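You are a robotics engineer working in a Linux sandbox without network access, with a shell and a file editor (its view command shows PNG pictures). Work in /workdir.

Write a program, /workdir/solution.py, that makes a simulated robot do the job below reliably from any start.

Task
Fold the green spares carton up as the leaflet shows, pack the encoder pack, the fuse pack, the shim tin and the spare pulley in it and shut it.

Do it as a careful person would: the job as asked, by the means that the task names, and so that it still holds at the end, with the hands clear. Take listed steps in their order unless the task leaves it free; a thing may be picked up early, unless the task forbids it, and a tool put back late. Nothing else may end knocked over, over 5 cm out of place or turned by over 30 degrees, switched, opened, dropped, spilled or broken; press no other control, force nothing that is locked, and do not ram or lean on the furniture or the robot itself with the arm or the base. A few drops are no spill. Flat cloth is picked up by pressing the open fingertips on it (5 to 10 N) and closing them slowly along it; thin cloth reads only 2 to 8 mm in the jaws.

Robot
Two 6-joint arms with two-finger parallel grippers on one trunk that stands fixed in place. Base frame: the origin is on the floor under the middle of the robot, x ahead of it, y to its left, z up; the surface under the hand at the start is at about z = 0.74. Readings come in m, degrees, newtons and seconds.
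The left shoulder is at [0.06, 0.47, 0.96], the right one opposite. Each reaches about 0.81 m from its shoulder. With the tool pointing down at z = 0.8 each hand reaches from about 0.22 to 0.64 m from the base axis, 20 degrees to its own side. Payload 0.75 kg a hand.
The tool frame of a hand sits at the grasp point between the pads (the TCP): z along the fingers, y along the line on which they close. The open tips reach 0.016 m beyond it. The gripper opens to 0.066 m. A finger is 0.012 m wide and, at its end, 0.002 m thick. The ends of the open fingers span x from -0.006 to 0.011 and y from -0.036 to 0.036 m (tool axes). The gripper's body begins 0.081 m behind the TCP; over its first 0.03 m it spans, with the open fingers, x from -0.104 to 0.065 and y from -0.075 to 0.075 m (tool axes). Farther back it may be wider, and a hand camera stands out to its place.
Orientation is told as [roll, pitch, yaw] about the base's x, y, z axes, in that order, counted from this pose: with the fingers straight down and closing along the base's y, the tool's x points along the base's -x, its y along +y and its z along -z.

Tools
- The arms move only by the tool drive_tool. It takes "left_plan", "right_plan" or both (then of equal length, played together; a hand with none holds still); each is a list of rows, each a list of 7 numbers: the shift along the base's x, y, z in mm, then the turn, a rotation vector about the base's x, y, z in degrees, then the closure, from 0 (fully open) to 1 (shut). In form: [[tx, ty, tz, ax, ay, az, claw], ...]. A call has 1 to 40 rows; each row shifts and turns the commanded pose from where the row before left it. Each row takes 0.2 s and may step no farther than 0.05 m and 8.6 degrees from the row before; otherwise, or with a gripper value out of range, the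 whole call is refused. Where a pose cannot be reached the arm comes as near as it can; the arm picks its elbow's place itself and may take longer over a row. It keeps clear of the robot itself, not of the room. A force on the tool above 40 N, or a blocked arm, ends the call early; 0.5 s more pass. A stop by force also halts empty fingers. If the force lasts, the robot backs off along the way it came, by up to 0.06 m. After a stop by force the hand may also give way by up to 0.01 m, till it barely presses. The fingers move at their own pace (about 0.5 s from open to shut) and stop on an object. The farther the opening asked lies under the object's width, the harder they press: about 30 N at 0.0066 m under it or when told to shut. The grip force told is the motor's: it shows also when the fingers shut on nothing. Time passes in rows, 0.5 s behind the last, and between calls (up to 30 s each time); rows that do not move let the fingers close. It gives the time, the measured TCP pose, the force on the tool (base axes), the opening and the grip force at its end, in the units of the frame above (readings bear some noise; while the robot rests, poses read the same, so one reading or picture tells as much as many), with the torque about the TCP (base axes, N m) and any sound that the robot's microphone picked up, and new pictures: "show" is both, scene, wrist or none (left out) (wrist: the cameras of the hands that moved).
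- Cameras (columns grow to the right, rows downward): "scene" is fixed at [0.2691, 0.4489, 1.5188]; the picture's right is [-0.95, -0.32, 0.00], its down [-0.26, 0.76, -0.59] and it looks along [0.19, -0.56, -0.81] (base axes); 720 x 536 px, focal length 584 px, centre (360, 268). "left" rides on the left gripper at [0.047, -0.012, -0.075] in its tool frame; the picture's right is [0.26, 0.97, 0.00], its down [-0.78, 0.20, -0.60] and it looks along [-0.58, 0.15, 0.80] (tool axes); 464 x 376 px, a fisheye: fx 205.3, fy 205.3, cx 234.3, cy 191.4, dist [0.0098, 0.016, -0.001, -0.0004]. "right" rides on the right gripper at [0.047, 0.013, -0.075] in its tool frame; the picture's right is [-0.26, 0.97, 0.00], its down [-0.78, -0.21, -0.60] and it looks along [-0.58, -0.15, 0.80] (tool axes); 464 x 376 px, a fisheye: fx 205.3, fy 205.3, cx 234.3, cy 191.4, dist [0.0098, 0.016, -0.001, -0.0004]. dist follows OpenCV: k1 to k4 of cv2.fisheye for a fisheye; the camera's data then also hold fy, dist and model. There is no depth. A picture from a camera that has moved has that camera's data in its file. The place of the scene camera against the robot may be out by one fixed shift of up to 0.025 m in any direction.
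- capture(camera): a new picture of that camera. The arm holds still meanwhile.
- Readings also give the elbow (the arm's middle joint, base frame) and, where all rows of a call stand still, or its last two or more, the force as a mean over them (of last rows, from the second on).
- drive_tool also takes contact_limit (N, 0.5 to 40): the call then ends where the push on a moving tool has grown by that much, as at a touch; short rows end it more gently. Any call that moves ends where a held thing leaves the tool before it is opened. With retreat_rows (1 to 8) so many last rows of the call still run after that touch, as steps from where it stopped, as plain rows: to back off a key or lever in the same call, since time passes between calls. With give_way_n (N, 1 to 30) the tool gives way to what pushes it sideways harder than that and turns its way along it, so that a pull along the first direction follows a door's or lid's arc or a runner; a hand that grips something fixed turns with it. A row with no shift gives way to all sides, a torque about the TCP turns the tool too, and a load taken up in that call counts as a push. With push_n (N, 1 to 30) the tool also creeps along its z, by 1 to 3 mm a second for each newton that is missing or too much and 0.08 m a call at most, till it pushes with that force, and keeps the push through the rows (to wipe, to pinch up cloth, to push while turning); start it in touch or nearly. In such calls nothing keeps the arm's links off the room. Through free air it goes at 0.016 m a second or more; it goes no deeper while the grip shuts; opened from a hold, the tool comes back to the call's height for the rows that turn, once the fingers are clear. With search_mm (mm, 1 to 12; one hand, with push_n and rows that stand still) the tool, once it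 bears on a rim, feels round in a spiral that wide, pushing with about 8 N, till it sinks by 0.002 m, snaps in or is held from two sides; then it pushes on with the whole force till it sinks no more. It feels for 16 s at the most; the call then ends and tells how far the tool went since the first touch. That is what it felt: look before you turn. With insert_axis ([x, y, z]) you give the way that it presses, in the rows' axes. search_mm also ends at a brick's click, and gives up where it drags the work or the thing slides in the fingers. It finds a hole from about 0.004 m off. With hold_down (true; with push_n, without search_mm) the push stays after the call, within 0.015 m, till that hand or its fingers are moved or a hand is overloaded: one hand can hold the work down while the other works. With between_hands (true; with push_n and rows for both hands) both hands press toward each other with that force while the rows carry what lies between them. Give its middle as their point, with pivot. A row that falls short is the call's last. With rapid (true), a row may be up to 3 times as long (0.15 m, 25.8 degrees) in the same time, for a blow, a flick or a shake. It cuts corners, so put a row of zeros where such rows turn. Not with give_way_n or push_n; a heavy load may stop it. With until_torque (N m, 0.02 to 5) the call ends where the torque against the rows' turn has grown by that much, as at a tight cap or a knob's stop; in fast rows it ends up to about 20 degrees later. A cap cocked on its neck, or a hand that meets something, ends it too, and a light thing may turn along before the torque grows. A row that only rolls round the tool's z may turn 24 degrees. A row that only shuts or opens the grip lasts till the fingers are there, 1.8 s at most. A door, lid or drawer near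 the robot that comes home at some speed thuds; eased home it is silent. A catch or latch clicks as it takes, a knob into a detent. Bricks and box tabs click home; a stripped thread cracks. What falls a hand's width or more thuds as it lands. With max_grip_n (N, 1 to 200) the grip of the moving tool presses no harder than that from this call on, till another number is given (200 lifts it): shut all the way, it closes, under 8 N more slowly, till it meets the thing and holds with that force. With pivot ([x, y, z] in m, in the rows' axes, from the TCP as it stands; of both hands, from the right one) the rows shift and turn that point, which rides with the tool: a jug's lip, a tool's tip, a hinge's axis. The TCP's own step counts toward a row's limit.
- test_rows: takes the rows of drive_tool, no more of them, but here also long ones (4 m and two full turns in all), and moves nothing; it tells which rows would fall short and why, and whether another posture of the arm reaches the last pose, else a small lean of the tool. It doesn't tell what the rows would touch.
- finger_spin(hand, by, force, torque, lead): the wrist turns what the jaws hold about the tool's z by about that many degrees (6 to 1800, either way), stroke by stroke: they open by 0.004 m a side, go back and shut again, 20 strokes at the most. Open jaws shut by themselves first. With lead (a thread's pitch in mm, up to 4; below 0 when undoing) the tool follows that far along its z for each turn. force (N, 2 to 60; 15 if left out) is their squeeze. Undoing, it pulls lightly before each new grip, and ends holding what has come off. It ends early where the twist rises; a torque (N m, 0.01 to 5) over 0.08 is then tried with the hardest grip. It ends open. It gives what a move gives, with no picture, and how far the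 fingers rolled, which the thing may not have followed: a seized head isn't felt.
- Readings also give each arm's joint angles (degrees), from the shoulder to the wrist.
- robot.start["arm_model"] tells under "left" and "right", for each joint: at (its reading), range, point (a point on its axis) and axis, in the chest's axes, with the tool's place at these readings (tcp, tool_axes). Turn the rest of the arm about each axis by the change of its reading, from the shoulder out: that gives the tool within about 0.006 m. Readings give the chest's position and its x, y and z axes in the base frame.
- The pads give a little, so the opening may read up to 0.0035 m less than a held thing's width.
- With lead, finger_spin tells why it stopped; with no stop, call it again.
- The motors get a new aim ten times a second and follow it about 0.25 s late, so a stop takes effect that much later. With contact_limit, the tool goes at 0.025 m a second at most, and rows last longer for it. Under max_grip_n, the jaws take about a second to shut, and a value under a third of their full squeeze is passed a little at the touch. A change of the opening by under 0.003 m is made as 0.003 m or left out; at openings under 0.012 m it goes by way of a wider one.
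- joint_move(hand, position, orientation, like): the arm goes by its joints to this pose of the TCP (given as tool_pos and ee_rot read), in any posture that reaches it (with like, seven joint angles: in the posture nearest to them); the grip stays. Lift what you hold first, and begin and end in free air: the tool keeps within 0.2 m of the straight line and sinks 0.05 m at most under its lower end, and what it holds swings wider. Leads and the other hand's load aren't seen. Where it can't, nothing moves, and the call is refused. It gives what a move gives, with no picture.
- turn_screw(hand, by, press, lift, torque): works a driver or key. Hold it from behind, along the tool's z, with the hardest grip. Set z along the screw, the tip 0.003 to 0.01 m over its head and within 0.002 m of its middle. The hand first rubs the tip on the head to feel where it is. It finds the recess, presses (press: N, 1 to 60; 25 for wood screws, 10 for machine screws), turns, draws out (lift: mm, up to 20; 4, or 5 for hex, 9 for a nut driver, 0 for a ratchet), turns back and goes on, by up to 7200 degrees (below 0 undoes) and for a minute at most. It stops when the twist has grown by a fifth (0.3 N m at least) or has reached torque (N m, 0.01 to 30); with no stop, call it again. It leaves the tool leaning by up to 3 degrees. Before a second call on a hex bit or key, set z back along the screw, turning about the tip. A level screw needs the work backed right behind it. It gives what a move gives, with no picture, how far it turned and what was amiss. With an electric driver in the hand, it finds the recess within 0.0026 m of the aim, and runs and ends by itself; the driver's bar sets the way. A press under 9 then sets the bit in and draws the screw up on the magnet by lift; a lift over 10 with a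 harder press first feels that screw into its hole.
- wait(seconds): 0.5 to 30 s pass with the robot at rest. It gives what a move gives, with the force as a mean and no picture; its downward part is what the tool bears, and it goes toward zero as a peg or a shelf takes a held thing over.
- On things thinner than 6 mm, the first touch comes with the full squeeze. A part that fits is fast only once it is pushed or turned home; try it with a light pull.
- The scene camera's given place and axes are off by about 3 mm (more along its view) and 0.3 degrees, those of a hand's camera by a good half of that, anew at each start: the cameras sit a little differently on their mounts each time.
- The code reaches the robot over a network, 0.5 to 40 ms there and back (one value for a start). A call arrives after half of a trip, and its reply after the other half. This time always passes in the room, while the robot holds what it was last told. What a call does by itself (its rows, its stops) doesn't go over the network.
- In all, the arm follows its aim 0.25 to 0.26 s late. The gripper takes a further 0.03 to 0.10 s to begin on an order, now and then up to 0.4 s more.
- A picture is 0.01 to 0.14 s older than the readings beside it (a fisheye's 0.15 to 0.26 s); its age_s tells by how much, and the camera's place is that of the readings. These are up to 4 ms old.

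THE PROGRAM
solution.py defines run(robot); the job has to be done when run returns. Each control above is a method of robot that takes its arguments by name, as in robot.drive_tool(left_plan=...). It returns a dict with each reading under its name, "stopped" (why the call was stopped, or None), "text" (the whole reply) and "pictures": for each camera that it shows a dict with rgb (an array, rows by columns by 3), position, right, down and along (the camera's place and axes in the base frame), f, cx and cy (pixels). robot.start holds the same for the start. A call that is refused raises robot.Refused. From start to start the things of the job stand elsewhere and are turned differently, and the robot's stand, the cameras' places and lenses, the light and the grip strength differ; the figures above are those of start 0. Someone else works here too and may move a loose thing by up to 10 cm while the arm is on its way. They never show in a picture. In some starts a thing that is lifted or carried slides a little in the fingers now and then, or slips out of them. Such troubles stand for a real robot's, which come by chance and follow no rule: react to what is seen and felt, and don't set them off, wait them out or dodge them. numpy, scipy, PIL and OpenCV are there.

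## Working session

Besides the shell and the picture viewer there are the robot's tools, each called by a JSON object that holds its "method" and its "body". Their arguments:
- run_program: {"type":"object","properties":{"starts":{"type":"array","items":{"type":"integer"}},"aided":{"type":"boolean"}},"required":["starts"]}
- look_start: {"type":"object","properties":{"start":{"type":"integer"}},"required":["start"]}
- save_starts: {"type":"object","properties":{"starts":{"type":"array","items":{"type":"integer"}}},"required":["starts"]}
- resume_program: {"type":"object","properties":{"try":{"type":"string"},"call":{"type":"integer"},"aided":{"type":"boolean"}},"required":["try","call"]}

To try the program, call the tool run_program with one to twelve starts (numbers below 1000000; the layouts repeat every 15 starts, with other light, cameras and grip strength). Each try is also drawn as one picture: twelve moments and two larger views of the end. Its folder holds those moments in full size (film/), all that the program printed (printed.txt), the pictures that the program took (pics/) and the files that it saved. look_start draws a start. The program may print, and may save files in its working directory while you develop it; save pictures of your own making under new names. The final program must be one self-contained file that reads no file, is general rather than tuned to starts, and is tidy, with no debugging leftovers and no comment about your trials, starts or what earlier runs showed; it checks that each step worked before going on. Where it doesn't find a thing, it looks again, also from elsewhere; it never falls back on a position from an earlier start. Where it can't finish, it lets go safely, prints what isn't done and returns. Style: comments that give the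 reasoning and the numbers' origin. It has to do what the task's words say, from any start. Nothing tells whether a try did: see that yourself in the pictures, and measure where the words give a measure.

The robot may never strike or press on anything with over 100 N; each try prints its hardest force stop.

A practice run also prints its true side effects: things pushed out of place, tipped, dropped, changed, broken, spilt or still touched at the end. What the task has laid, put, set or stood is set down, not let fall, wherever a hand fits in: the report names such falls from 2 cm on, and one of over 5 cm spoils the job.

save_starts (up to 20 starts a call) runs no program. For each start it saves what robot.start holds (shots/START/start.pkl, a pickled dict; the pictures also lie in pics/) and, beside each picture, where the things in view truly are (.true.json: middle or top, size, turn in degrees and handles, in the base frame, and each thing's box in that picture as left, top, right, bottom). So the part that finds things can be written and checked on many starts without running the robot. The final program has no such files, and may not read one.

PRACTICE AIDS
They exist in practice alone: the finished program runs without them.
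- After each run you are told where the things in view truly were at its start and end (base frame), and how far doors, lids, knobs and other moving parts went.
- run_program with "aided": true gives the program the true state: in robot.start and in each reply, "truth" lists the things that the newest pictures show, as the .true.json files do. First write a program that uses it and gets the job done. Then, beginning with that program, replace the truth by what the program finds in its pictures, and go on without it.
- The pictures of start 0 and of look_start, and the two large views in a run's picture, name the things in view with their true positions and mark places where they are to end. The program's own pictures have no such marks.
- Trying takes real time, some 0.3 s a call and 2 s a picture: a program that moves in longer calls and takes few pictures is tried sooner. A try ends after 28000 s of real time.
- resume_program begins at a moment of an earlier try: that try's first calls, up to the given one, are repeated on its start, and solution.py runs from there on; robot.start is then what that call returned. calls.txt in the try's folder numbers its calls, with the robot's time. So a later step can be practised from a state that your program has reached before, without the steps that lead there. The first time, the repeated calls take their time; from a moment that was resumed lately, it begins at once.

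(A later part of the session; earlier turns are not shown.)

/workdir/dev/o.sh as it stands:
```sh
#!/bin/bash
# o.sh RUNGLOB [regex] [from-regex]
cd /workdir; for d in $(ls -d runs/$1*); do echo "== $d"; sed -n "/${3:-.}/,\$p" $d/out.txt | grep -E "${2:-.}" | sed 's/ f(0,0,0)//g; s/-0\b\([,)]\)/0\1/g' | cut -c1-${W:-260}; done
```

{"method": "run_program", "body": {"starts": [13,12,6], "aided": true}}

```text
start 13: the program ran to its end; ended at 178 s after 100 calls; force stops 0; side effects: kit box is still touched; picture: runs/046_start13/film.png
truly, at the start (base frame, m): green spares carton middle [0.401, -0.005, 0.741], turned -90.0 degrees; encoder pack middle [0.282, 0.165, 0.749], turned -58.0 degrees; green spares carton inside top [0.403, -0.005, 0.743], turned -90.0 degrees; fuse pack middle [0.343, -0.231, 0.749], turned -85.0 degrees; shim tin middle [0.512, -0.162, 0.749], turned 178.0 degrees; spare pulley middle [0.508, 0.212, 0.748], turned -80.0 degrees; green spares carton left front ear middle [0.315, 0.108, 0.741], turned to -0.0 degrees (shut 90.0, open 0.0); green spares carton left side middle [0.4, 0.109, 0.741], turned to 0.0 degrees (shut 90.0, open 0.0); green spares carton front wall middle [0.318, -0.005, 0.741], turned to -0.0 degrees (shut 90.0, open 0.0); green spares carton wall top middle [0.293, -0.005, 0.741], turned to -0.0 degrees (shut 90.0, open 0.0); green spares carton inner wall middle [0.269, -0.005, 0.741], turned to 0.0 degrees (shut 90.0, open 0.0); green spares carton left back ear middle [0.483, 0.109, 0.741], turned to 0.0 degrees (shut 90.0, open 0.0); green spares carton right front ear middle [0.316, -0.118, 0.741], turned to -0.0 degrees (shut 90.0, open 0.0); green spares carton right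 side middle [0.402, -0.118, 0.741], turned to 0.0 degrees (shut 90.0, open 0.0); yellow tray middle [0.405, 0.32, 0.752], turned -180.0 degrees; green spares carton back wall middle [0.484, -0.004, 0.741], turned to -0.0 degrees (shut 90.0, open 0.0)
truly, at the end (base frame, m): green spares carton middle [0.391, 0.005, 0.741], turned -89.0 degrees; encoder pack middle [0.264, 0.252, 0.749], turned -2.0 degrees; green spares carton inside top [0.392, 0.005, 0.743], turned -89.0 degrees; fuse pack middle [0.345, -0.248, 0.749], turned 1.0 degrees; shim tin middle [0.379, -0.327, 0.749], turned 179.0 degrees; spare pulley middle [0.55, 0.251, 0.748], turned -80.0 degrees; green spares carton front wall middle [0.307, 0.003, 0.742], turned to 0.2 degrees (shut 90.0, open 0.0); green spares carton back wall middle [0.474, 0.006, 0.742], turned to 0.0 degrees (shut 90.0, open 0.0); green spares carton left side middle [0.388, 0.118, 0.742], turned to 0.4 degrees (shut 90.0, open 0.0); green spares carton right side middle [0.393, -0.108, 0.742], turned to 0.0 degrees (shut 90.0, open 0.0); green spares carton wall top middle [0.282, 0.003, 0.742], turned to -0.0 degrees (shut 90.0, open 0.0); green spares carton right back ear middle [0.475, -0.107, 0.742], turned to 0.0 degrees (shut 90.0, open 0.0); green spares carton left front ear middle [0.303, 0.116, 0.742], turned to 0.1 degrees (shut 90.0, open 0.0); green spares carton inner wall middle [0.258, 0.002, 0.742], turned to -0.0 degrees (shut 90.0, open 0.0); green spares carton left back ear middle [0.471, 0.119, 0.742], turned to 0.1 degrees (shut 90.0, open 0.0); green spares carton right front ear middle [0.307, -0.11, 0.742], turned to 0.0 degrees (shut 90.0, open 0.0)
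truly, parts that move: green spares carton left front ear turns from 90 (shut) to 0 (open) degrees: -0 at the start, -0 to 0.1 on the way, 0.1 at the end; green spares carton left side turns from 90 (shut) to 0 (open) degrees: 0 at the start, 0 to 0.4 on the way, 0.4 at the end; green spares carton front wall turns from 90 (shut) to 0 (open) degrees: -0 at the start, -0 to 0.2 on the way, 0.2 at the end; green spares carton wall top turns from 90 (shut) to 0 (open) degrees: -0 at the start, -0 to -0 on the way, -0 at the end; green spares carton inner wall turns from 90 (shut) to 0 (open) degrees: 0 at the start, 0 to 0 on the way, -0 at the end; green spares carton left back ear turns from 90 (shut) to 0 (open) degrees: 0 at the start, 0 to 0.1 on the way, 0.1 at the end; green spares carton right front ear turns from 90 (shut) to 0 (open) degrees: -0 at the start, -0.1 to -0 on the way, 0 at the end; green spares carton right side turns from 90 (shut) to 0 (open) degrees: 0 at the start, -0.1 to 0.7 on the way, 0 at the end

start 12: the program ran to its end; ended at 366 s after 236 calls; force stops 0; side effects: kit box is still touched; kit box front is still touched; kit box inner is still touched; picture: runs/046_start12/film.png
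truly, at the start (base frame, m): green spares carton middle [0.402, 0.104, 0.741], turned -69.0 degrees; encoder pack middle [0.38, 0.312, 0.749], turned -115.0 degrees; green spares carton inside top [0.404, 0.105, 0.743], turned -69.0 degrees; fuse pack middle [0.536, -0.042, 0.749], turned -166.0 degrees; shim tin middle [0.34, -0.104, 0.749], turned 12.0 degrees; spare pulley middle [0.304, 0.338, 0.748], turned -174.0 degrees; green spares carton right front ear middle [0.363, -0.032, 0.741], turned to -0.0 degrees (shut 90.0, open 0.0); green spares carton inner wall middle [0.279, 0.057, 0.741], turned to -0.0 degrees (shut 90.0, open 0.0); green spares carton wall top middle [0.302, 0.066, 0.741], turned to -0.0 degrees (shut 90.0, open 0.0); green spares carton front wall middle [0.325, 0.074, 0.741], turned to -0.0 degrees (shut 90.0, open 0.0); green spares carton right side middle [0.443, -0.001, 0.741], turned to 0.0 degrees (shut 90.0, open 0.0); green spares carton left front ear middle [0.282, 0.179, 0.741], turned to -0.0 degrees (shut 90.0, open 0.0); green spares carton left side middle [0.362, 0.21, 0.741], turned to 0.0 degrees (shut 90.0, open 0.0); green spares carton left back ear middle [0.439, 0.239, 0.741], turned to 0.0 degrees (shut 90.0, open 0.0); green spares carton right back ear middle [0.52, 0.029, 0.741], turned to 0.0 degrees (shut 90.0, open 0.0); green spares carton back wall middle [0.48, 0.134, 0.741], turned to -0.0 degrees (shut 90.0, open 0.0)
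truly, at the end (base frame, m): green spares carton middle [0.411, 0.036, 0.743], turned -88.0 degrees; encoder pack middle [0.38, 0.312, 0.749], turned -115.0 degrees; green spares carton inside top [0.413, 0.036, 0.744], turned -88.0 degrees; fuse pack middle [0.446, -0.221, 0.749], turned 178.0 degrees; shim tin middle [0.338, -0.223, 0.749], turned 12.0 degrees; spare pulley middle [0.304, 0.338, 0.748], turned -174.0 degrees; green spares carton inner wall middle [0.37, 0.034, 0.771], turned to 42.6 degrees (shut 90.0, open 0.0); green spares carton front wall middle [0.349, 0.033, 0.765], turned to 87.5 degrees (shut 90.0, open 0.0); green spares carton wall top middle [0.352, 0.034, 0.786], turned to 94.4 degrees (shut 90.0, open 0.0); green spares carton right side middle [0.415, -0.065, 0.762], turned to 63.2 degrees (shut 90.0, open 0.0); green spares carton right front ear middle [0.331, -0.075, 0.76], turned to -15.8 degrees (shut 90.0, open 0.0); green spares carton left side middle [0.408, 0.127, 0.764], turned to 90.3 degrees (shut 90.0, open 0.0); green spares carton right back ear middle [0.498, -0.065, 0.759], turned to -8.1 degrees (shut 90.0, open 0.0); green spares carton back wall middle [0.494, 0.039, 0.741], turned to 1.0 degrees (shut 90.0, open 0.0); green spares carton left back ear middle [0.484, 0.146, 0.763], turned to -39.6 degrees (shut 90.0, open 0.0); green spares carton lid middle [0.572, 0.043, 0.742], turned to 0.2 degrees (shut 90.0, open 0.0)
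truly, parts that move: green spares carton right front ear turns from 90 (shut) to 0 (open) degrees: -0 at the start, -31.7 to -0 on the way, -15.8 at the end; green spares carton inner wall turns from 90 (shut) to 0 (open) degrees: -0 at the start, -0 to 42.6 on the way, 42.6 at the end; green spares carton wall top turns from 90 (shut) to 0 (open) degrees: -0 at the start, -0 to 98.2 on the way, 94.4 at the end; green spares carton front wall turns from 90 (shut) to 0 (open) degrees: -0 at the start, -0 to 89.4 on the way, 87.5 at the end; green spares carton right side turns from 90 (shut) to 0 (open) degrees: 0 at the start, 0 to 147.4 on the way, 63.2 at the end; green spares carton left front ear turns from 90 (shut) to 0 (open) degrees: -0 at the start, -70.9 to 140.3 on the way, 89.4 at the end; green spares carton left side turns from 90 (shut) to 0 (open) degrees: 0 at the start, 0 to 158.2 on the way, 90.3 at the end; green spares carton left back ear turns from 90 (shut) to 0 (open) degrees: 0 at the start, -70.9 to 0.1 on the way, -39.6 at the end

start 6: the program ran to its end; ended at 349 s after 220 calls; force stops 0; side effects: kit box front is still touched; kit box inner is still touched; picture: runs/046_start6/film.png
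truly, at the start (base frame, m): green spares carton middle [0.389, 0.121, 0.741], turned -88.0 degrees; encoder pack middle [0.413, 0.32, 0.749], turned -14.0 degrees; green spares carton inside top [0.391, 0.121, 0.743], turned -88.0 degrees; fuse pack middle [0.472, -0.077, 0.749], turned 106.0 degrees; shim tin middle [0.308, -0.143, 0.749], turned 119.0 degrees; spare pulley middle [0.489, 0.302, 0.748], turned 88.0 degrees; green spares carton right front ear middle [0.307, 0.005, 0.741], turned to -0.0 degrees (shut 90.0, open 0.0); green spares carton right side middle [0.392, 0.008, 0.741], turned to 0.0 degrees (shut 90.0, open 0.0); green spares carton wall top middle [0.281, 0.117, 0.741], turned to -0.0 degrees (shut 90.0, open 0.0); green spares carton inner wall middle [0.256, 0.117, 0.741], turned to 0.0 degrees (shut 90.0, open 0.0); green spares carton front wall middle [0.306, 0.118, 0.741], turned to -0.0 degrees (shut 90.0, open 0.0); green spares carton right back ear middle [0.475, 0.01, 0.741], turned to 0.0 degrees (shut 90.0, open 0.0); green spares carton left front ear middle [0.3, 0.231, 0.741], turned to -0.0 degrees (shut 90.0, open 0.0); green spares carton left side middle [0.386, 0.234, 0.741], turned to 0.0 degrees (shut 90.0, open 0.0); green spares carton back wall middle [0.472, 0.123, 0.741], turned to -0.0 degrees (shut 90.0, open 0.0); scrap tray middle [0.505, -0.22, 0.754], turned -90.0 degrees
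truly, at the end (base frame, m): green spares carton middle [0.403, 0.06, 0.742], turned -90.0 degrees; encoder pack middle [0.413, 0.32, 0.749], turned -14.0 degrees; green spares carton inside top [0.405, 0.06, 0.743], turned -90.0 degrees; shim tin middle [0.284, -0.217, 0.749], turned 118.0 degrees; spare pulley middle [0.489, 0.302, 0.748], turned 88.0 degrees; green spares carton inner wall middle [0.347, 0.06, 0.766], turned to 109.3 degrees (shut 90.0, open 0.0); green spares carton front wall middle [0.341, 0.06, 0.763], turned to 89.9 degrees (shut 90.0, open 0.0); green spares carton wall top middle [0.344, 0.06, 0.786], turned to 70.9 degrees (shut 90.0, open 0.0); green spares carton right side middle [0.402, -0.032, 0.763], turned to 90.0 degrees (shut 90.0, open 0.0); green spares carton left side middle [0.403, 0.151, 0.763], turned to 90.3 degrees (shut 90.0, open 0.0); green spares carton right back ear middle [0.484, -0.039, 0.763], turned to -16.7 degrees (shut 90.0, open 0.0); green spares carton back wall middle [0.486, 0.059, 0.742], turned to -0.2 degrees (shut 90.0, open 0.0); green spares carton left back ear middle [0.479, 0.167, 0.764], turned to -43.3 degrees (shut 90.0, open 0.0); green spares carton lid middle [0.564, 0.059, 0.742], turned to -0.1 degrees (shut 90.0, open 0.0); green spares carton right lid wing middle [0.566, -0.044, 0.742], turned to 0.1 degrees (shut 90.0, open 0.0); green spares carton left lid wing middle [0.567, 0.162, 0.742], turned to 1.4 degrees (shut 90.0, open 0.0)
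truly, parts that move: green spares carton right front ear turns from 90 (shut) to 0 (open) degrees: -0 at the start, -38.3 to 138.2 on the way, 89.6 at the end; green spares carton right side turns from 90 (shut) to 0 (open) degrees: 0 at the start, 0 to 148.7 on the way, 90 at the end; green spares carton wall top turns from 90 (shut) to 0 (open) degrees: -0 at the start, -0 to 98.1 on the way, 70.9 at the end; green spares carton inner wall turns from 90 (shut) to 0 (open) degrees: 0 at the start, 0 to 109.4 on the way, 109.3 at the end; green spares carton front wall turns from 90 (shut) to 0 (open) degrees: -0 at the start, -0 to 90.8 on the way, 89.9 at the end; green spares carton right back ear turns from 90 (shut) to 0 (open) degrees: 0 at the start, -38.3 to 0.1 on the way, -16.7 at the end; green spares carton left front ear turns from 90 (shut) to 0 (open) degrees: -0 at the start, -76.5 to 138.3 on the way, 89.6 at the end; green spares carton left side turns from 90 (shut) to 0 (open) degrees: 0 at the start, 0 to 160 on the way, 90.3 at the end
```

```bash
cd /workdir; dev/o.sh 046_start6 '>>|MARK|FAIL|NEAR|STOP|heard' 'MARK out' | cut -c1-200
```

```text
== runs/046_start6
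MARK out call 47 t 75.8
   >> #7 hold:1163 l m0.91 fix(-0.5,0.2,-0.1,0.2,-1.6,-0.4) true (387,39,2) est (0.1,-1.1,-0.2)  
   >> #8 prise_up:1264 r m0.82 fix(-2.9,1.0,-7.7,-3.2,-2.7,3.4) true (388,39,2) est (6.6,2.3,1.1)  
   >> #9 prise_up:1266 r m0.91 fix(3.6,5.4,-1.0,-1.6,-3.7,3.1) true (388,39,2) est (6.0,1.9,0.7)  
   >> #10 fold_side:1312 r m0.89 fix(-1.1,1.3,-7.5,-3.1,-3.2,3.2) true (388,46,2) est (9.9,0.8,1.2)  ls=15 rs=108 fw=1 llw=2
   >> #11 dwell true (391,54,5) est None  ls=15 rs=146 rfe=-30 rbe=-30 llw=2
   >> #12 fold_side:1319 r m0.86 fix(-0.5,0.4,-7.9,-3.1,-2.9,2.7) true (391,54,5) est (7.4,0.9,0.7)  ls=15 rs=86 rfe=-17 rbe=-17 llw=2
MARK side1 call 86 t 152.7
   >> #13 hold:1163 r m0.85 fix(0.2,2.2,-6.3,-1.7,-3.7,2.7) true (391,54,5) est (5.1,0.1,1.3)  ls=15 rs=86 rfe=-17 rbe=-17 llw=1
   >> #14 fold_side:1302 l m0.81 fix(-0.3,0.7,-2.6,1.1,-0.8,-0.0) true (392,56,5) est (3.6,-3.7,0.1)  ls=15 rs=86 rfe=-17 rbe=-17 llw=1
   >> #15 fold_side:1312 l m0.94 fix(-0.8,0.4,-2.0,1.2,-1.3,-0.1) true (393,53,4) est (4.3,-1.1,-0.2)  ls=114 rs=86 rfe=-17 rbe=-17 llw=1
   >> #16 dwell true (394,52,4) est None  ls=160 rs=86 lfe=-76 rfe=-17 lbe=-76 rbe=-17 llw=1
   >> #17 fold_side:1319 l m0.91 fix(-0.0,0.8,-2.9,0.7,-1.2,0.1) true (394,52,3) est (1.6,-2.2,0.3)  ls=95 rs=86 lfe=-43 rfe=-17 lbe=-43 rbe=-17 llw=1
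MARK side2 call 111 t 195.5
   >> #18 hold:1163 r m0.87 fix(-0.6,1.5,-6.9,-1.8,-3.5,2.9) true (394,52,3) est (3.0,-0.2,1.1)  ls=95 rs=86 lfe=-43 rfe=-17 lbe=-43 rbe=-17 llw=1
   >> #19 fold_front_ear:1341 l m0.88 fix(0.0,-0.4,0.6,-0.8,-1.2,-0.3) true (393,51,3) est (2.4,4.0,0.9)  ls=95 rs=86 lfe=-43~-35 rfe=-17 lbe=-43 rbe=-17 llw=1
   >> #20 dwell true (392,50,3) est None  ls=90 rs=86 lfe=138 rfe=-17 lbe=-43 rbe=-17 llw=1
   >> #21 fold_front_ear:1349 l m0.77 fix(-0.1,-0.2,1.2,-0.5,-0.9,-0.3) true (392,50,3) est (2.6,6.6,1.0)  ls=89 rs=86 lfe=82 rfe=-17 lbe=-43 rbe=-17 llw=1
MARK ear1 call 131 t 230.3
   >> #22 hold:1163 l m0.89 fix(0.1,1.4,-1.9,-0.0,-1.1,0.0) true (392,50,3) est (1.1,2.0,0.2)  ls=89 rs=86 lfe=82 rfe=-17 lbe=-43 rbe=-17 llw=1
   >> #23 fold_front_ear:1341 r m0.88 fix(0.0,2.9,-2.4,-0.6,-3.8,3.1) true (392,50,3) est (0.2,-1.9,0.6)  ls=85~91 rs=86 lfe=82 rfe=-17 lbe=-43 rbe=-17 llw=1
   >> #24 dwell true (391,51,3) est None  ls=85 rs=82 lfe=82 rfe=137 lbe=-43 rbe=-17 llw=1
   >> #25 fold_front_ear:1349 r m0.88 fix(0.1,2.6,-1.9,-0.9,-4.0,3.1) true (391,51,3) est (2.0,-4.2,0.4)  ls=85 rs=81 lfe=82 rfe=81 lbe=-43 rbe=-17 llw=1
MARK ear2 call 152 t 269.5
   >> #26 raise_front_wall:1367 l m0.85 fix(-0.0,-1.1,0.6,-0.6,-1.2,-0.3) true (391,51,3) est (1.4,2.0,0.5)  ls=85 rs=81 lfe=82 rfe=81 lbe=-43 rbe=-17 llw=1
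   >> #27 raise_front_wall:1368 r m0.91 fix(-9.9,-1.8,-7.6,-3.4,-2.6,3.5) true (391,51,3) est (2.4,2.4,0.7)  ls=85 rs=81 lfe=82 rfe=81 lbe=-43 rbe=-17 llw=1
   >> #28 raise_front_wall:1376 r m0.90 fix(-3.3,-0.7,-7.7,-3.2,-2.6,2.9) true (390,60,2) est (9.6,1.2,-0.3)  ls=88~84 rs=81 lfe=82 rfe=81 lbe=-43 rbe=-17 fw=7 wt=1 llw=1
   >> #29 dwell true (389,64,0) est None  ls=86 rs=80 lfe=93 rfe=92 lbe=-43 rbe=-17 fw=91 wt=8 iw=5 llw=1
   >> #30 raise_front_wall:1387 r m0.84 fix(-2.1,-0.2,-5.2,-2.9,-2.8,2.8) true (389,64,0) est (10.2,2.5,-0.1)  ls=86 rs=80 lfe=84 rfe=81 lbe=-43 rbe=-17 fw=52 wt=1 iw=2 llw=1
MARK front call 180 t 317.2
   >> #31 roll_inner_wall:1407 r m0.85 fix(0.0,2.1,-4.0,-1.0,-3.9,3.1) true (389,63,0) est (-0.5,-2.1,0.6)  ls=86 rs=80 lfe=84 rfe=81 lbe=-43 rbe=-17 fw=52 wt=1 iw=1 llw=1
   >> #32 (0,-1,-1) true (389,63,0) est None  ls=86 rs=80 lfe=89 rfe=89 lbe=-43 rbe=-17 fw=87 wt=5 iw=4 llw=1
   >> #33 (-1,-2,-3) true (389,63,0) est None  ls=86 rs=80 lfe=89 rfe=91 lbe=-43 rbe=-17 fw=91 wt=8 iw=7 llw=1
   >> #34 (-1,-3,-3) true (389,63,0) est None  ls=86 rs=80 lfe=94 rfe=93 lbe=-43 rbe=-17 fw=91 wt=21 iw=13 llw=1
   >> #35 (-1,-3,-2) true (389,63,0) est None  ls=86 rs=80 lfe=94 rfe=97 lbe=-43 rbe=-17 fw=91 wt=43 iw=13 llw=1
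   >> #36 (-2,-3,-1) true (389,63,0) est None  ls=86 rs=83 lfe=94 rfe=99 lbe=-43 rbe=-17 fw=91 wt=62 iw=13 llw=1
   >> #37 (-2,-2,2) true (389,63,0) est None  ls=88 rs=88 lfe=94 rfe=96 lbe=-43 rbe=-17 fw=90 wt=84 iw=13 llw=1
   >> #38 (-2,-2,3) true (389,63,0) est None  ls=90 rs=90 lfe=92 rfe=92 lbe=-43 rbe=-17 fw=89 wt=98 iw=13 llw=1
   >> #39 (-1,-3,3) true (389,63,0) est None  ls=90 rs=90 lfe=91 rfe=91 lbe=-43 rbe=-17 fw=89 wt=98 iw=22 llw=1
MARK hooked call 201 t 332.2
   >> #40 (0,0,3) true (388,62,0) est None  ls=90 rs=90 lfe=90 rfe=90 lbe=-43 rbe=-17 fw=91 wt=96 iw=19 llw=1
   >> #41 (0,0,1) true (389,63,0) est None  ls=90 rs=90 lfe=90 rfe=90 lbe=-43 rbe=-17 fw=91 wt=98 iw=26 llw=1
   >> #42 (0,0,2) true (390,63,1) est None  ls=90 rs=90 lfe=90 rfe=90 lbe=-43 rbe=-17 fw=90 wt=97 iw=39 llw=1
[337] roll_inner_wall:1412 R(-41,54,11) e(0.0,0.0,0.0) F(-5,5,0) w38/3 L(65,-26,4) e(0.0,0.0,0.0) F(3,1,2) w66/0 STOP stopped in row 1 (right hand): the held thing left the tool; the commanded  
   >> #43 (0,0,0) true (393,63,1) est None  ls=90 rs=90 lfe=90 rfe=90 lbe=-43 rbe=-17 fw=90 wt=97 iw=42 llw=1
   >> #44 (0,0,-5) true (393,63,1) est None  ls=90 rs=90 lfe=90 rfe=90 lbe=-43 rbe=-17 fw=90 wt=97 iw=42 llw=1
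   >> #45 (0,0,-9) true (397,63,1) est None  ls=90 rs=90 lfe=90 rfe=90 lbe=-43 rbe=-17 fw=90 wt=97 iw=41 llw=1
MARK rolled call 216 t 342.2
   >> #46 press_tabs_home:1425 l m0.38 fix(-0.3,0.1,-0.5,0.0,-1.9,0.1) true (403,60,0) est (-14.5,0.9,0.6)  ls=90 rs=90 lfe=90 rfe=90 lbe=-43 rbe=-17 fw=90 wt=71~75 iw=109~105 llw=1
FAIL the carton does not look as expected 896
```

```bash
cd /workdir; dev/o.sh 046_start13 . 'MARK out' | grep -E "prise_up|FAIL|>>" | cut -c1-170; dev/o.sh 046_start12 '>>|MARK|FAIL|NEAR|STOP|heard' 'MARK out' | cut -c1-170 | sed -n '5,22p'
```

```text
   >> #9 hold:1163 l m0.90 fix(-2.5,-3.0,-2.7,1.4,-0.5,-1.5) true (386,1,0) est (1.2,-3.1,0.1)  
[116] prise_up:1264 R(1,146,22) e(1.0,0.1,-0.5) F(-5,3,3) w66/0 
   >> #10 prise_up:1264 r m0.85 fix(-3.2,-4.9,1.0,1.5,2.7,-0.2) true (388,0,0) est (-0.4,-9.6,-0.7)  
[118] prise_up:1266 R(0,145,23) e(0.1,-1.1,0.9) F(-6,7,2) w66/0 
   >> #11 prise_up:1266 r m0.90 fix(-2.5,-14.1,1.4,-1.6,1.9,-2.5) true (387,0,0) est (0.5,-8.7,-0.5)  
[119] prise_up:1268 R(-1,139,7) e(-1.1,-0.5,-0.2) F(-6,6,3) w66/0 
[120] prise_up:1269 R(1,138,4) e(0.7,-1.6,5.4) f(0,0,-1) F(-6,7,11) w66/0 
[121] prise_up:1281 R(2,133,4) e(2.0,-2.4,4.1) f(1,-7,-2) F(-6,14,9) w66/0 
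[125] prise_up:1282 R(-10,95,107) e(-10.0,-13.6,-1.0) f(1,-7,-2) F(1,-1,-6) w66/0 
[133] prise_up:1284 R(-1,147,52) e(-0.8,-0.9,-0.7) F(8,-8,-4) w66/0 
[135] prise_up:1286 R(0,145,11) e(0.4,-1.2,-0.6) F(-3,2,4) w66/0 
[140] prise_up:1287 R(-1,67,145) e(-1.1,-1.0,-0.2) f(0,-1,1) F(0,-2,-5) w66/0 
[148] prise_up:1289 R(-2,122,4) e(-2.0,-0.9,1.8) F(-7,7,11) w66/0 
   >> #12 fold_side:1312 r m0.62 fix(-4.0,-8.0,4.8,0.7,3.8,-1.0) true (391,4,1) est (0.7,-15.1,-0.3)  ls=0~14 rs=-0~79 llw=1
   >> #13 dwell true (391,5,1) est None  llw=1
   >> #14 fold_side:1319 r m0.85 fix(-3.4,-9.2,3.3,1.3,3.7,-0.8) true (391,5,1) est (1.4,-13.1,-0.7)  ls=0~11 rs=0~10 rfe=0~6 rbe=0~-6 llw=1
FAIL the right side has not stayed up 1321
   >> #14 prise_up:1266 r m0.89 fix(9.6,-6.5,1.2,-1.3,1.4,3.4) true (410,27,0) est (6.2,-1.1,2.5)  
   >> #15 fold_side:1312 r m0.88 fix(8.4,-3.3,0.8,0.3,0.6,4.3) true (411,34,1) est (9.6,-3.7,2.1)  ls=15 rs=102 fw=1 llw=2
   >> #16 dwell true (416,47,3) est None  ls=15 rs=147 rfe=-32 rbe=-32 llw=2
   >> #17 fold_side:1319 r m0.84 fix(8.9,-5.1,0.0,0.3,0.5,4.1) true (416,47,3) est (6.3,-6.1,1.5)  ls=15 rs=88 rfe=-15 rbe=-15 llw=2
MARK side1 call 101 t 170.0
   >> #18 hold:1163 r m0.76 fix(8.5,-4.3,-1.9,-1.0,0.2,4.1) true (416,48,3) est (9.4,-1.4,2.0)  ls=15 rs=88 rfe=-15 rbe=-15 llw=1
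   >> #19 fold_side:1302 l m0.81 fix(3.5,0.4,2.2,-0.5,-3.1,-1.5) true (417,48,3) est (6.1,-2.0,0.5)  ls=15 rs=88 rfe=-15 rbe=-15 llw=1
   >> #20 fold_side:1312 l m0.91 fix(3.0,0.3,2.9,-0.5,-3.2,-2.0) true (417,45,3) est (6.0,1.0,0.1)  ls=117 rs=88 rfe=-15 rbe=-15 llw=1
   >> #21 dwell true (420,42,3) est None  ls=158 rs=88 lfe=-71 rfe=-15 lbe=-71 rbe=-15 llw=1
   >> #22 fold_side:1319 l m0.87 fix(3.3,1.0,1.6,-0.8,-3.1,-2.0) true (418,43,3) est (3.4,-0.5,-0.0)  ls=94 rs=88 lfe=-40 rfe=-15 lbe=-40 rbe=-15 llw=1
MARK side2 call 127 t 213.7
   >> #23 hold:1163 r m0.86 fix(7.8,-3.4,-1.5,-0.8,0.5,3.9) true (418,43,3) est (8.0,-0.6,1.6)  ls=94 rs=88 lfe=-40 rfe=-15 lbe=-40 rbe=-15 llw=1
   >> #24 fold_front_ear:1341 l m0.84 fix(3.1,-0.8,3.0,-1.7,0.6,-2.3) true (417,43,3) est (8.5,4.1,1.3)  ls=94 rs=88 lfe=-40~-26 rfe=-15 lbe=-40 rbe=-15 llw=1
   >> #25 dwell true (417,42,2) est None  ls=90 rs=88 lfe=139 rfe=-15 lbe=-40 rbe=-15 llw=1
   >> #26 fold_front_ear:1349 l m0.63 fix(3.2,0.3,2.6,-0.4,0.7,-2.1) true (417,42,2) est (7.8,4.8,2.4)  ls=89 rs=88 lfe=82 rfe=-15 lbe=-40 rbe=-15 llw=1
MARK ear1 call 147 t 248.0
   >> #27 hold:1163 l m0.81 fix(3.7,1.1,2.3,-0.8,-1.9,-1.8) true (416,41,2) est (6.7,2.3,1.5)  ls=89 rs=88 lfe=82 rfe=-15 lbe=-40 rbe=-15 llw=1
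   >> #28 fold_front_ear:1341 r m0.74 fix(9.6,-4.5,0.4,-1.7,0.9,3.2) true (416,41,2) est (3.4,5.0,2.2)  ls=82~89 rs=88 lfe=82 rfe=-15~88 lbe=-40 rbe=-15 llw=1
```

```bash
cd /workdir; ls; wc -l src/*.py dev/*.py; cat src/a_model.py
```

```text
__pycache__
dev
pics
runs
shots
solution.py
src
start0
   200 src/a_model.py
   262 src/b_vision.py
   152 src/c_items.py
   339 src/d_arm.py
   268 src/e_table.py
   215 src/f_front.py
   138 src/z_debug.py
     4 dev/dry.py
    14 dev/e1.py
    13 dev/e10.py
    14 dev/e2.py
    26 dev/e3.py
    14 dev/e4.py
    38 dev/e5.py
    19 dev/e6.py
    21 dev/e7.py
    41 dev/e8.py
    49 dev/e9.py
    30 dev/geo.py
    14 dev/lay.py
    90 dev/lib0.py
   152 dev/lib1.py
   197 dev/lib2.py
    24 dev/mont.py
    16 dev/rl.py
   188 dev/steps.py
    20 dev/t1.py
    20 dev/t10.py
     6 dev/t11.py
    19 dev/t12.py
    18 dev/t13.py
    13 dev/t14.py
    24 dev/t15.py
    19 dev/t2.py
    34 dev/t3.py
    17 dev/t4.py
    19 dev/t5.py
    16 dev/t6.py
    12 dev/t7.py
    14 dev/t8.py
    27 dev/t9.py
    74 dev/vis0.py
   154 dev/vis1.py
    16 dev/x1.py
    20 dev/x2.py
     5 dev/x3.py
  3085 total
"""Folds the green spares carton up, packs the four spares in it and shuts it.

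Units are mm, degrees and newtons. Work on the carton is planned in its own frame: the
origin is on the table under the middle of the base, u points to the lid, v to the left
and z up. Whatever is done on both sides is written for the left and mirrored.

The arms are soft, their readings are some mm off and their force readings are mostly
friction. So a hand looks at the carton before it touches it, from the attitude it will
work in, and forces are set through the joints' stiffness instead of being read.
"""
from collections import namedtuple

import cv2
import numpy as np
from scipy.spatial.transform import Rotation

TABLE = 740.  # height of the table top, from the task
CARD = 3.     # thickness of the card


class Trouble(Exception):
    """A step has not worked; the text says what was seen or felt."""


# ---------------------------------------------------------------- geometry

def V(*a):
    return np.array(a, float)


def sind(a):
    return np.sin(np.radians(a))


def cosd(a):
    return np.cos(np.radians(a))


def norm(a):
    return np.linalg.norm(a, axis=-1)


def turn(vector):
    """Rotation matrix of a rotation vector."""
    v = np.radians(np.array(vector, float))
    a = np.sqrt(v @ v)
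    if a < 1e-12:
        return np.eye(3)
    x, y, z = v / a
    K = np.array([[0, -z, y], [z, 0, -x], [-y, x, 0]])
    return np.eye(3) + np.sin(a) * K + (1 - np.cos(a)) * K @ K


def rotvec(R):
    return np.degrees(Rotation.from_matrix(R).as_rotvec())


def rx(a):
    return turn((a, 0, 0))


def ry(a):
    return turn((0, a, 0))


def rz(a):
    return turn((0, 0, a))


def wrap(a, period=360):
    return (a + period / 2) % period - period / 2


UP = V(0, 0, 1)


# ---------------------------------------------------------------- the carton

def mirrored(outline):
    return [(u, -v) for u, v in outline][::-1]


def symmetric(half):
    return half + mirrored(half)


# The blank's outline and creases, measured in wrist pictures of it lying flat.
SIDE = [(-58.2, 91.5), (58.2, 91.5), (58.2, 135.3), (-58.2, 135.3)]
FRONT_EAR = [(-58.2, 94.6), (-58.2, 133.3), (-95, 133.3), (-114.2, 124.3), (-114.2, 94.6)]
BACK_EAR = [(58.2, 94.6), (108.2, 94.6), (108.2, 124.3), (90, 133.3), (58.2, 133.3)]
WING = [(110.5, 87.3), (210.9, 87.3), (197.3, 123.5), (149.5, 123.5), (135, 116.2),
        (122, 107.3), (114, 98.3)]
INNER = [(-152.8, 32), (-156.1, 34), (-156.1, 68), (-152.8, 70), (-152.8, 87.7), (-111.4, 89.3)]

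# Every crease is at 0 degrees in the flat blank and at 90 in the shut carton.
Panel = namedtuple('Panel', 'parent hinge axis outline')
PANELS = {
    'base': Panel(None, None, None, symmetric([(-61.5, 91.5), (61.5, 91.5)])),
    'left side': Panel('base', (0, 91.5), (1, 0), SIDE),
    'right side': Panel('base', (0, -91.5), (-1, 0), mirrored(SIDE)),
    'left front ear': Panel('left side', (-58.2, 0), (0, 1), FRONT_EAR),
    'right front ear': Panel('right side', (-58.2, 0), (0, 1), mirrored(FRONT_EAR)),
    'left back ear': Panel('left side', (58.2, 0), (0, -1), BACK_EAR),
    'right back ear': Panel('right side', (58.2, 0), (0, -1), mirrored(BACK_EAR)),
    'front wall': Panel('base', (-61.5, 0), (0, 1), symmetric([(-104.5, 93), (-61.5, 93)])),
    'wall top': Panel('front wall', (-104.5, 0), (0, 1),
                      symmetric([(-111.4, 89.3), (-104.5, 89.3)])),
    'inner wall': Panel('wall top', (-111.4, 0), (0, 1), symmetric(INNER)),
    'back wall': Panel('base', (61.5, 0), (0, -1), symmetric([(61.5, 91.8), (104.8, 91.8)])),
    'lid': Panel('back wall', (104.8, 0), (0, -1), symmetric([(104.8, 88.7), (218, 88.7)])),
    'left wing': Panel('lid', (0, 87.3), (1, 0), WING),
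    'right wing': Panel('lid', (0, -87.3), (-1, 0), mirrored(WING)),
    'tuck': Panel('lid', (218, 0), (0, -1), symmetric([(218, 83.2), (252.8, 72)])),
}
NAMES = list(PANELS)
CREASES = NAMES[1:]


def placed(angles):
    """Rotation and shift that take each panel from the flat blank to its folded place."""
    out = {'base': (np.eye(3), np.zeros(3))}
    for name in CREASES:
        panel = PANELS[name]
        R, t = out[panel.parent]
        hinge = V(*panel.hinge, CARD / 2)
        Q = turn(V(*panel.axis, 0) * angles.get(name, 0))
        out[name] = R @ Q, t + R @ (hinge - Q @ hinge)
    return out


def family(name):
    """Indices of a panel and of all that hang on it."""
    return [NAMES.index(name)] + [i for n in CREASES if PANELS[n].parent == name
                                  for i in family(n)]


def draw_blank():
    """Map of the flat blank in half millimetres, holding each panel's index."""
    labels = np.full((600, 900), -1, 'i2')
    for i in reversed(range(len(NAMES))):
        mask = np.zeros(labels.shape, 'u1')
        corners = (np.array(PANELS[NAMES[i]].outline) + [180, 150]) * 32
        cv2.fillPoly(mask, [np.round(corners).astype('i4')], 1, shift=4)
        labels[mask > 0] = i
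    return labels


LABELS = draw_blank()


def panel_at(uv):
    k = np.round((uv + [180, 150]) * 2).clip(0, [899, 599]).astype(int)
    return LABELS[k[..., 1], k[..., 0]]


def cut_edges():
    """Points every 3 mm on the blank's cut edges, their outward normals and their panels."""
    found = []
    for i, name in enumerate(NAMES):
        a = np.array(PANELS[name].outline, float)
        b = np.roll(a, -1, 0)
        sense = np.sign(np.sum(a[:, 0] * b[:, 1] - a[:, 1] * b[:, 0]))
        for A, B in zip(a, b):
            along = (B - A) / norm(B - A)
            out = V(along[1], -along[0]) * sense
            found += [(*(A + along * s), *out, 0, i) for s in np.arange(2.5, norm(B - A) - 2, 3)
                      if panel_at(A + along * s + 0.9 * out) < 0]
    for v in np.r_[35:68:3, -35:-68:-3]:  # the two slots in the base
        found += [(-57.7, v, 1, 0, 0, 0), (-53, v, -1, 0, 0, 0)]
    found = np.array(found)
    return found[:, :2], found[:, 2:5], found[:, 5].astype(int)


def dense(outline):
    """An outline in short pieces, for a fisheye bends long ones."""
    corners = np.c_[outline, np.zeros(len(outline))]
    return np.vstack([np.linspace(a, b, int(norm(b - a) / 8) + 1, endpoint=False)
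                      for a, b in zip(corners, np.roll(corners, -1, 0))])


EDGE_AT, EDGE_OUT, EDGE_PANEL = cut_edges()
OUTLINES = [dense(panel.outline) for panel in PANELS.values()]


class Carton:
    """Where the carton stands (x, y, yaw) and how far each crease is folded."""

    def __init__(self, pose, angles=None):
        self.pose = np.array(pose, float)
        self.angles = dict(angles or dict.fromkeys(CREASES, 0.))

    def copy(self):
        return Carton(self.pose, self.angles)

    def panels(self):
        """All panels' rotations and shifts in the base frame."""
        R, t = (np.array(a) for a in zip(*placed(self.angles).values()))
        Q = rz(self.pose[2])
        return Q @ R, t @ Q.T + V(*self.pose[:2], TABLE)
```

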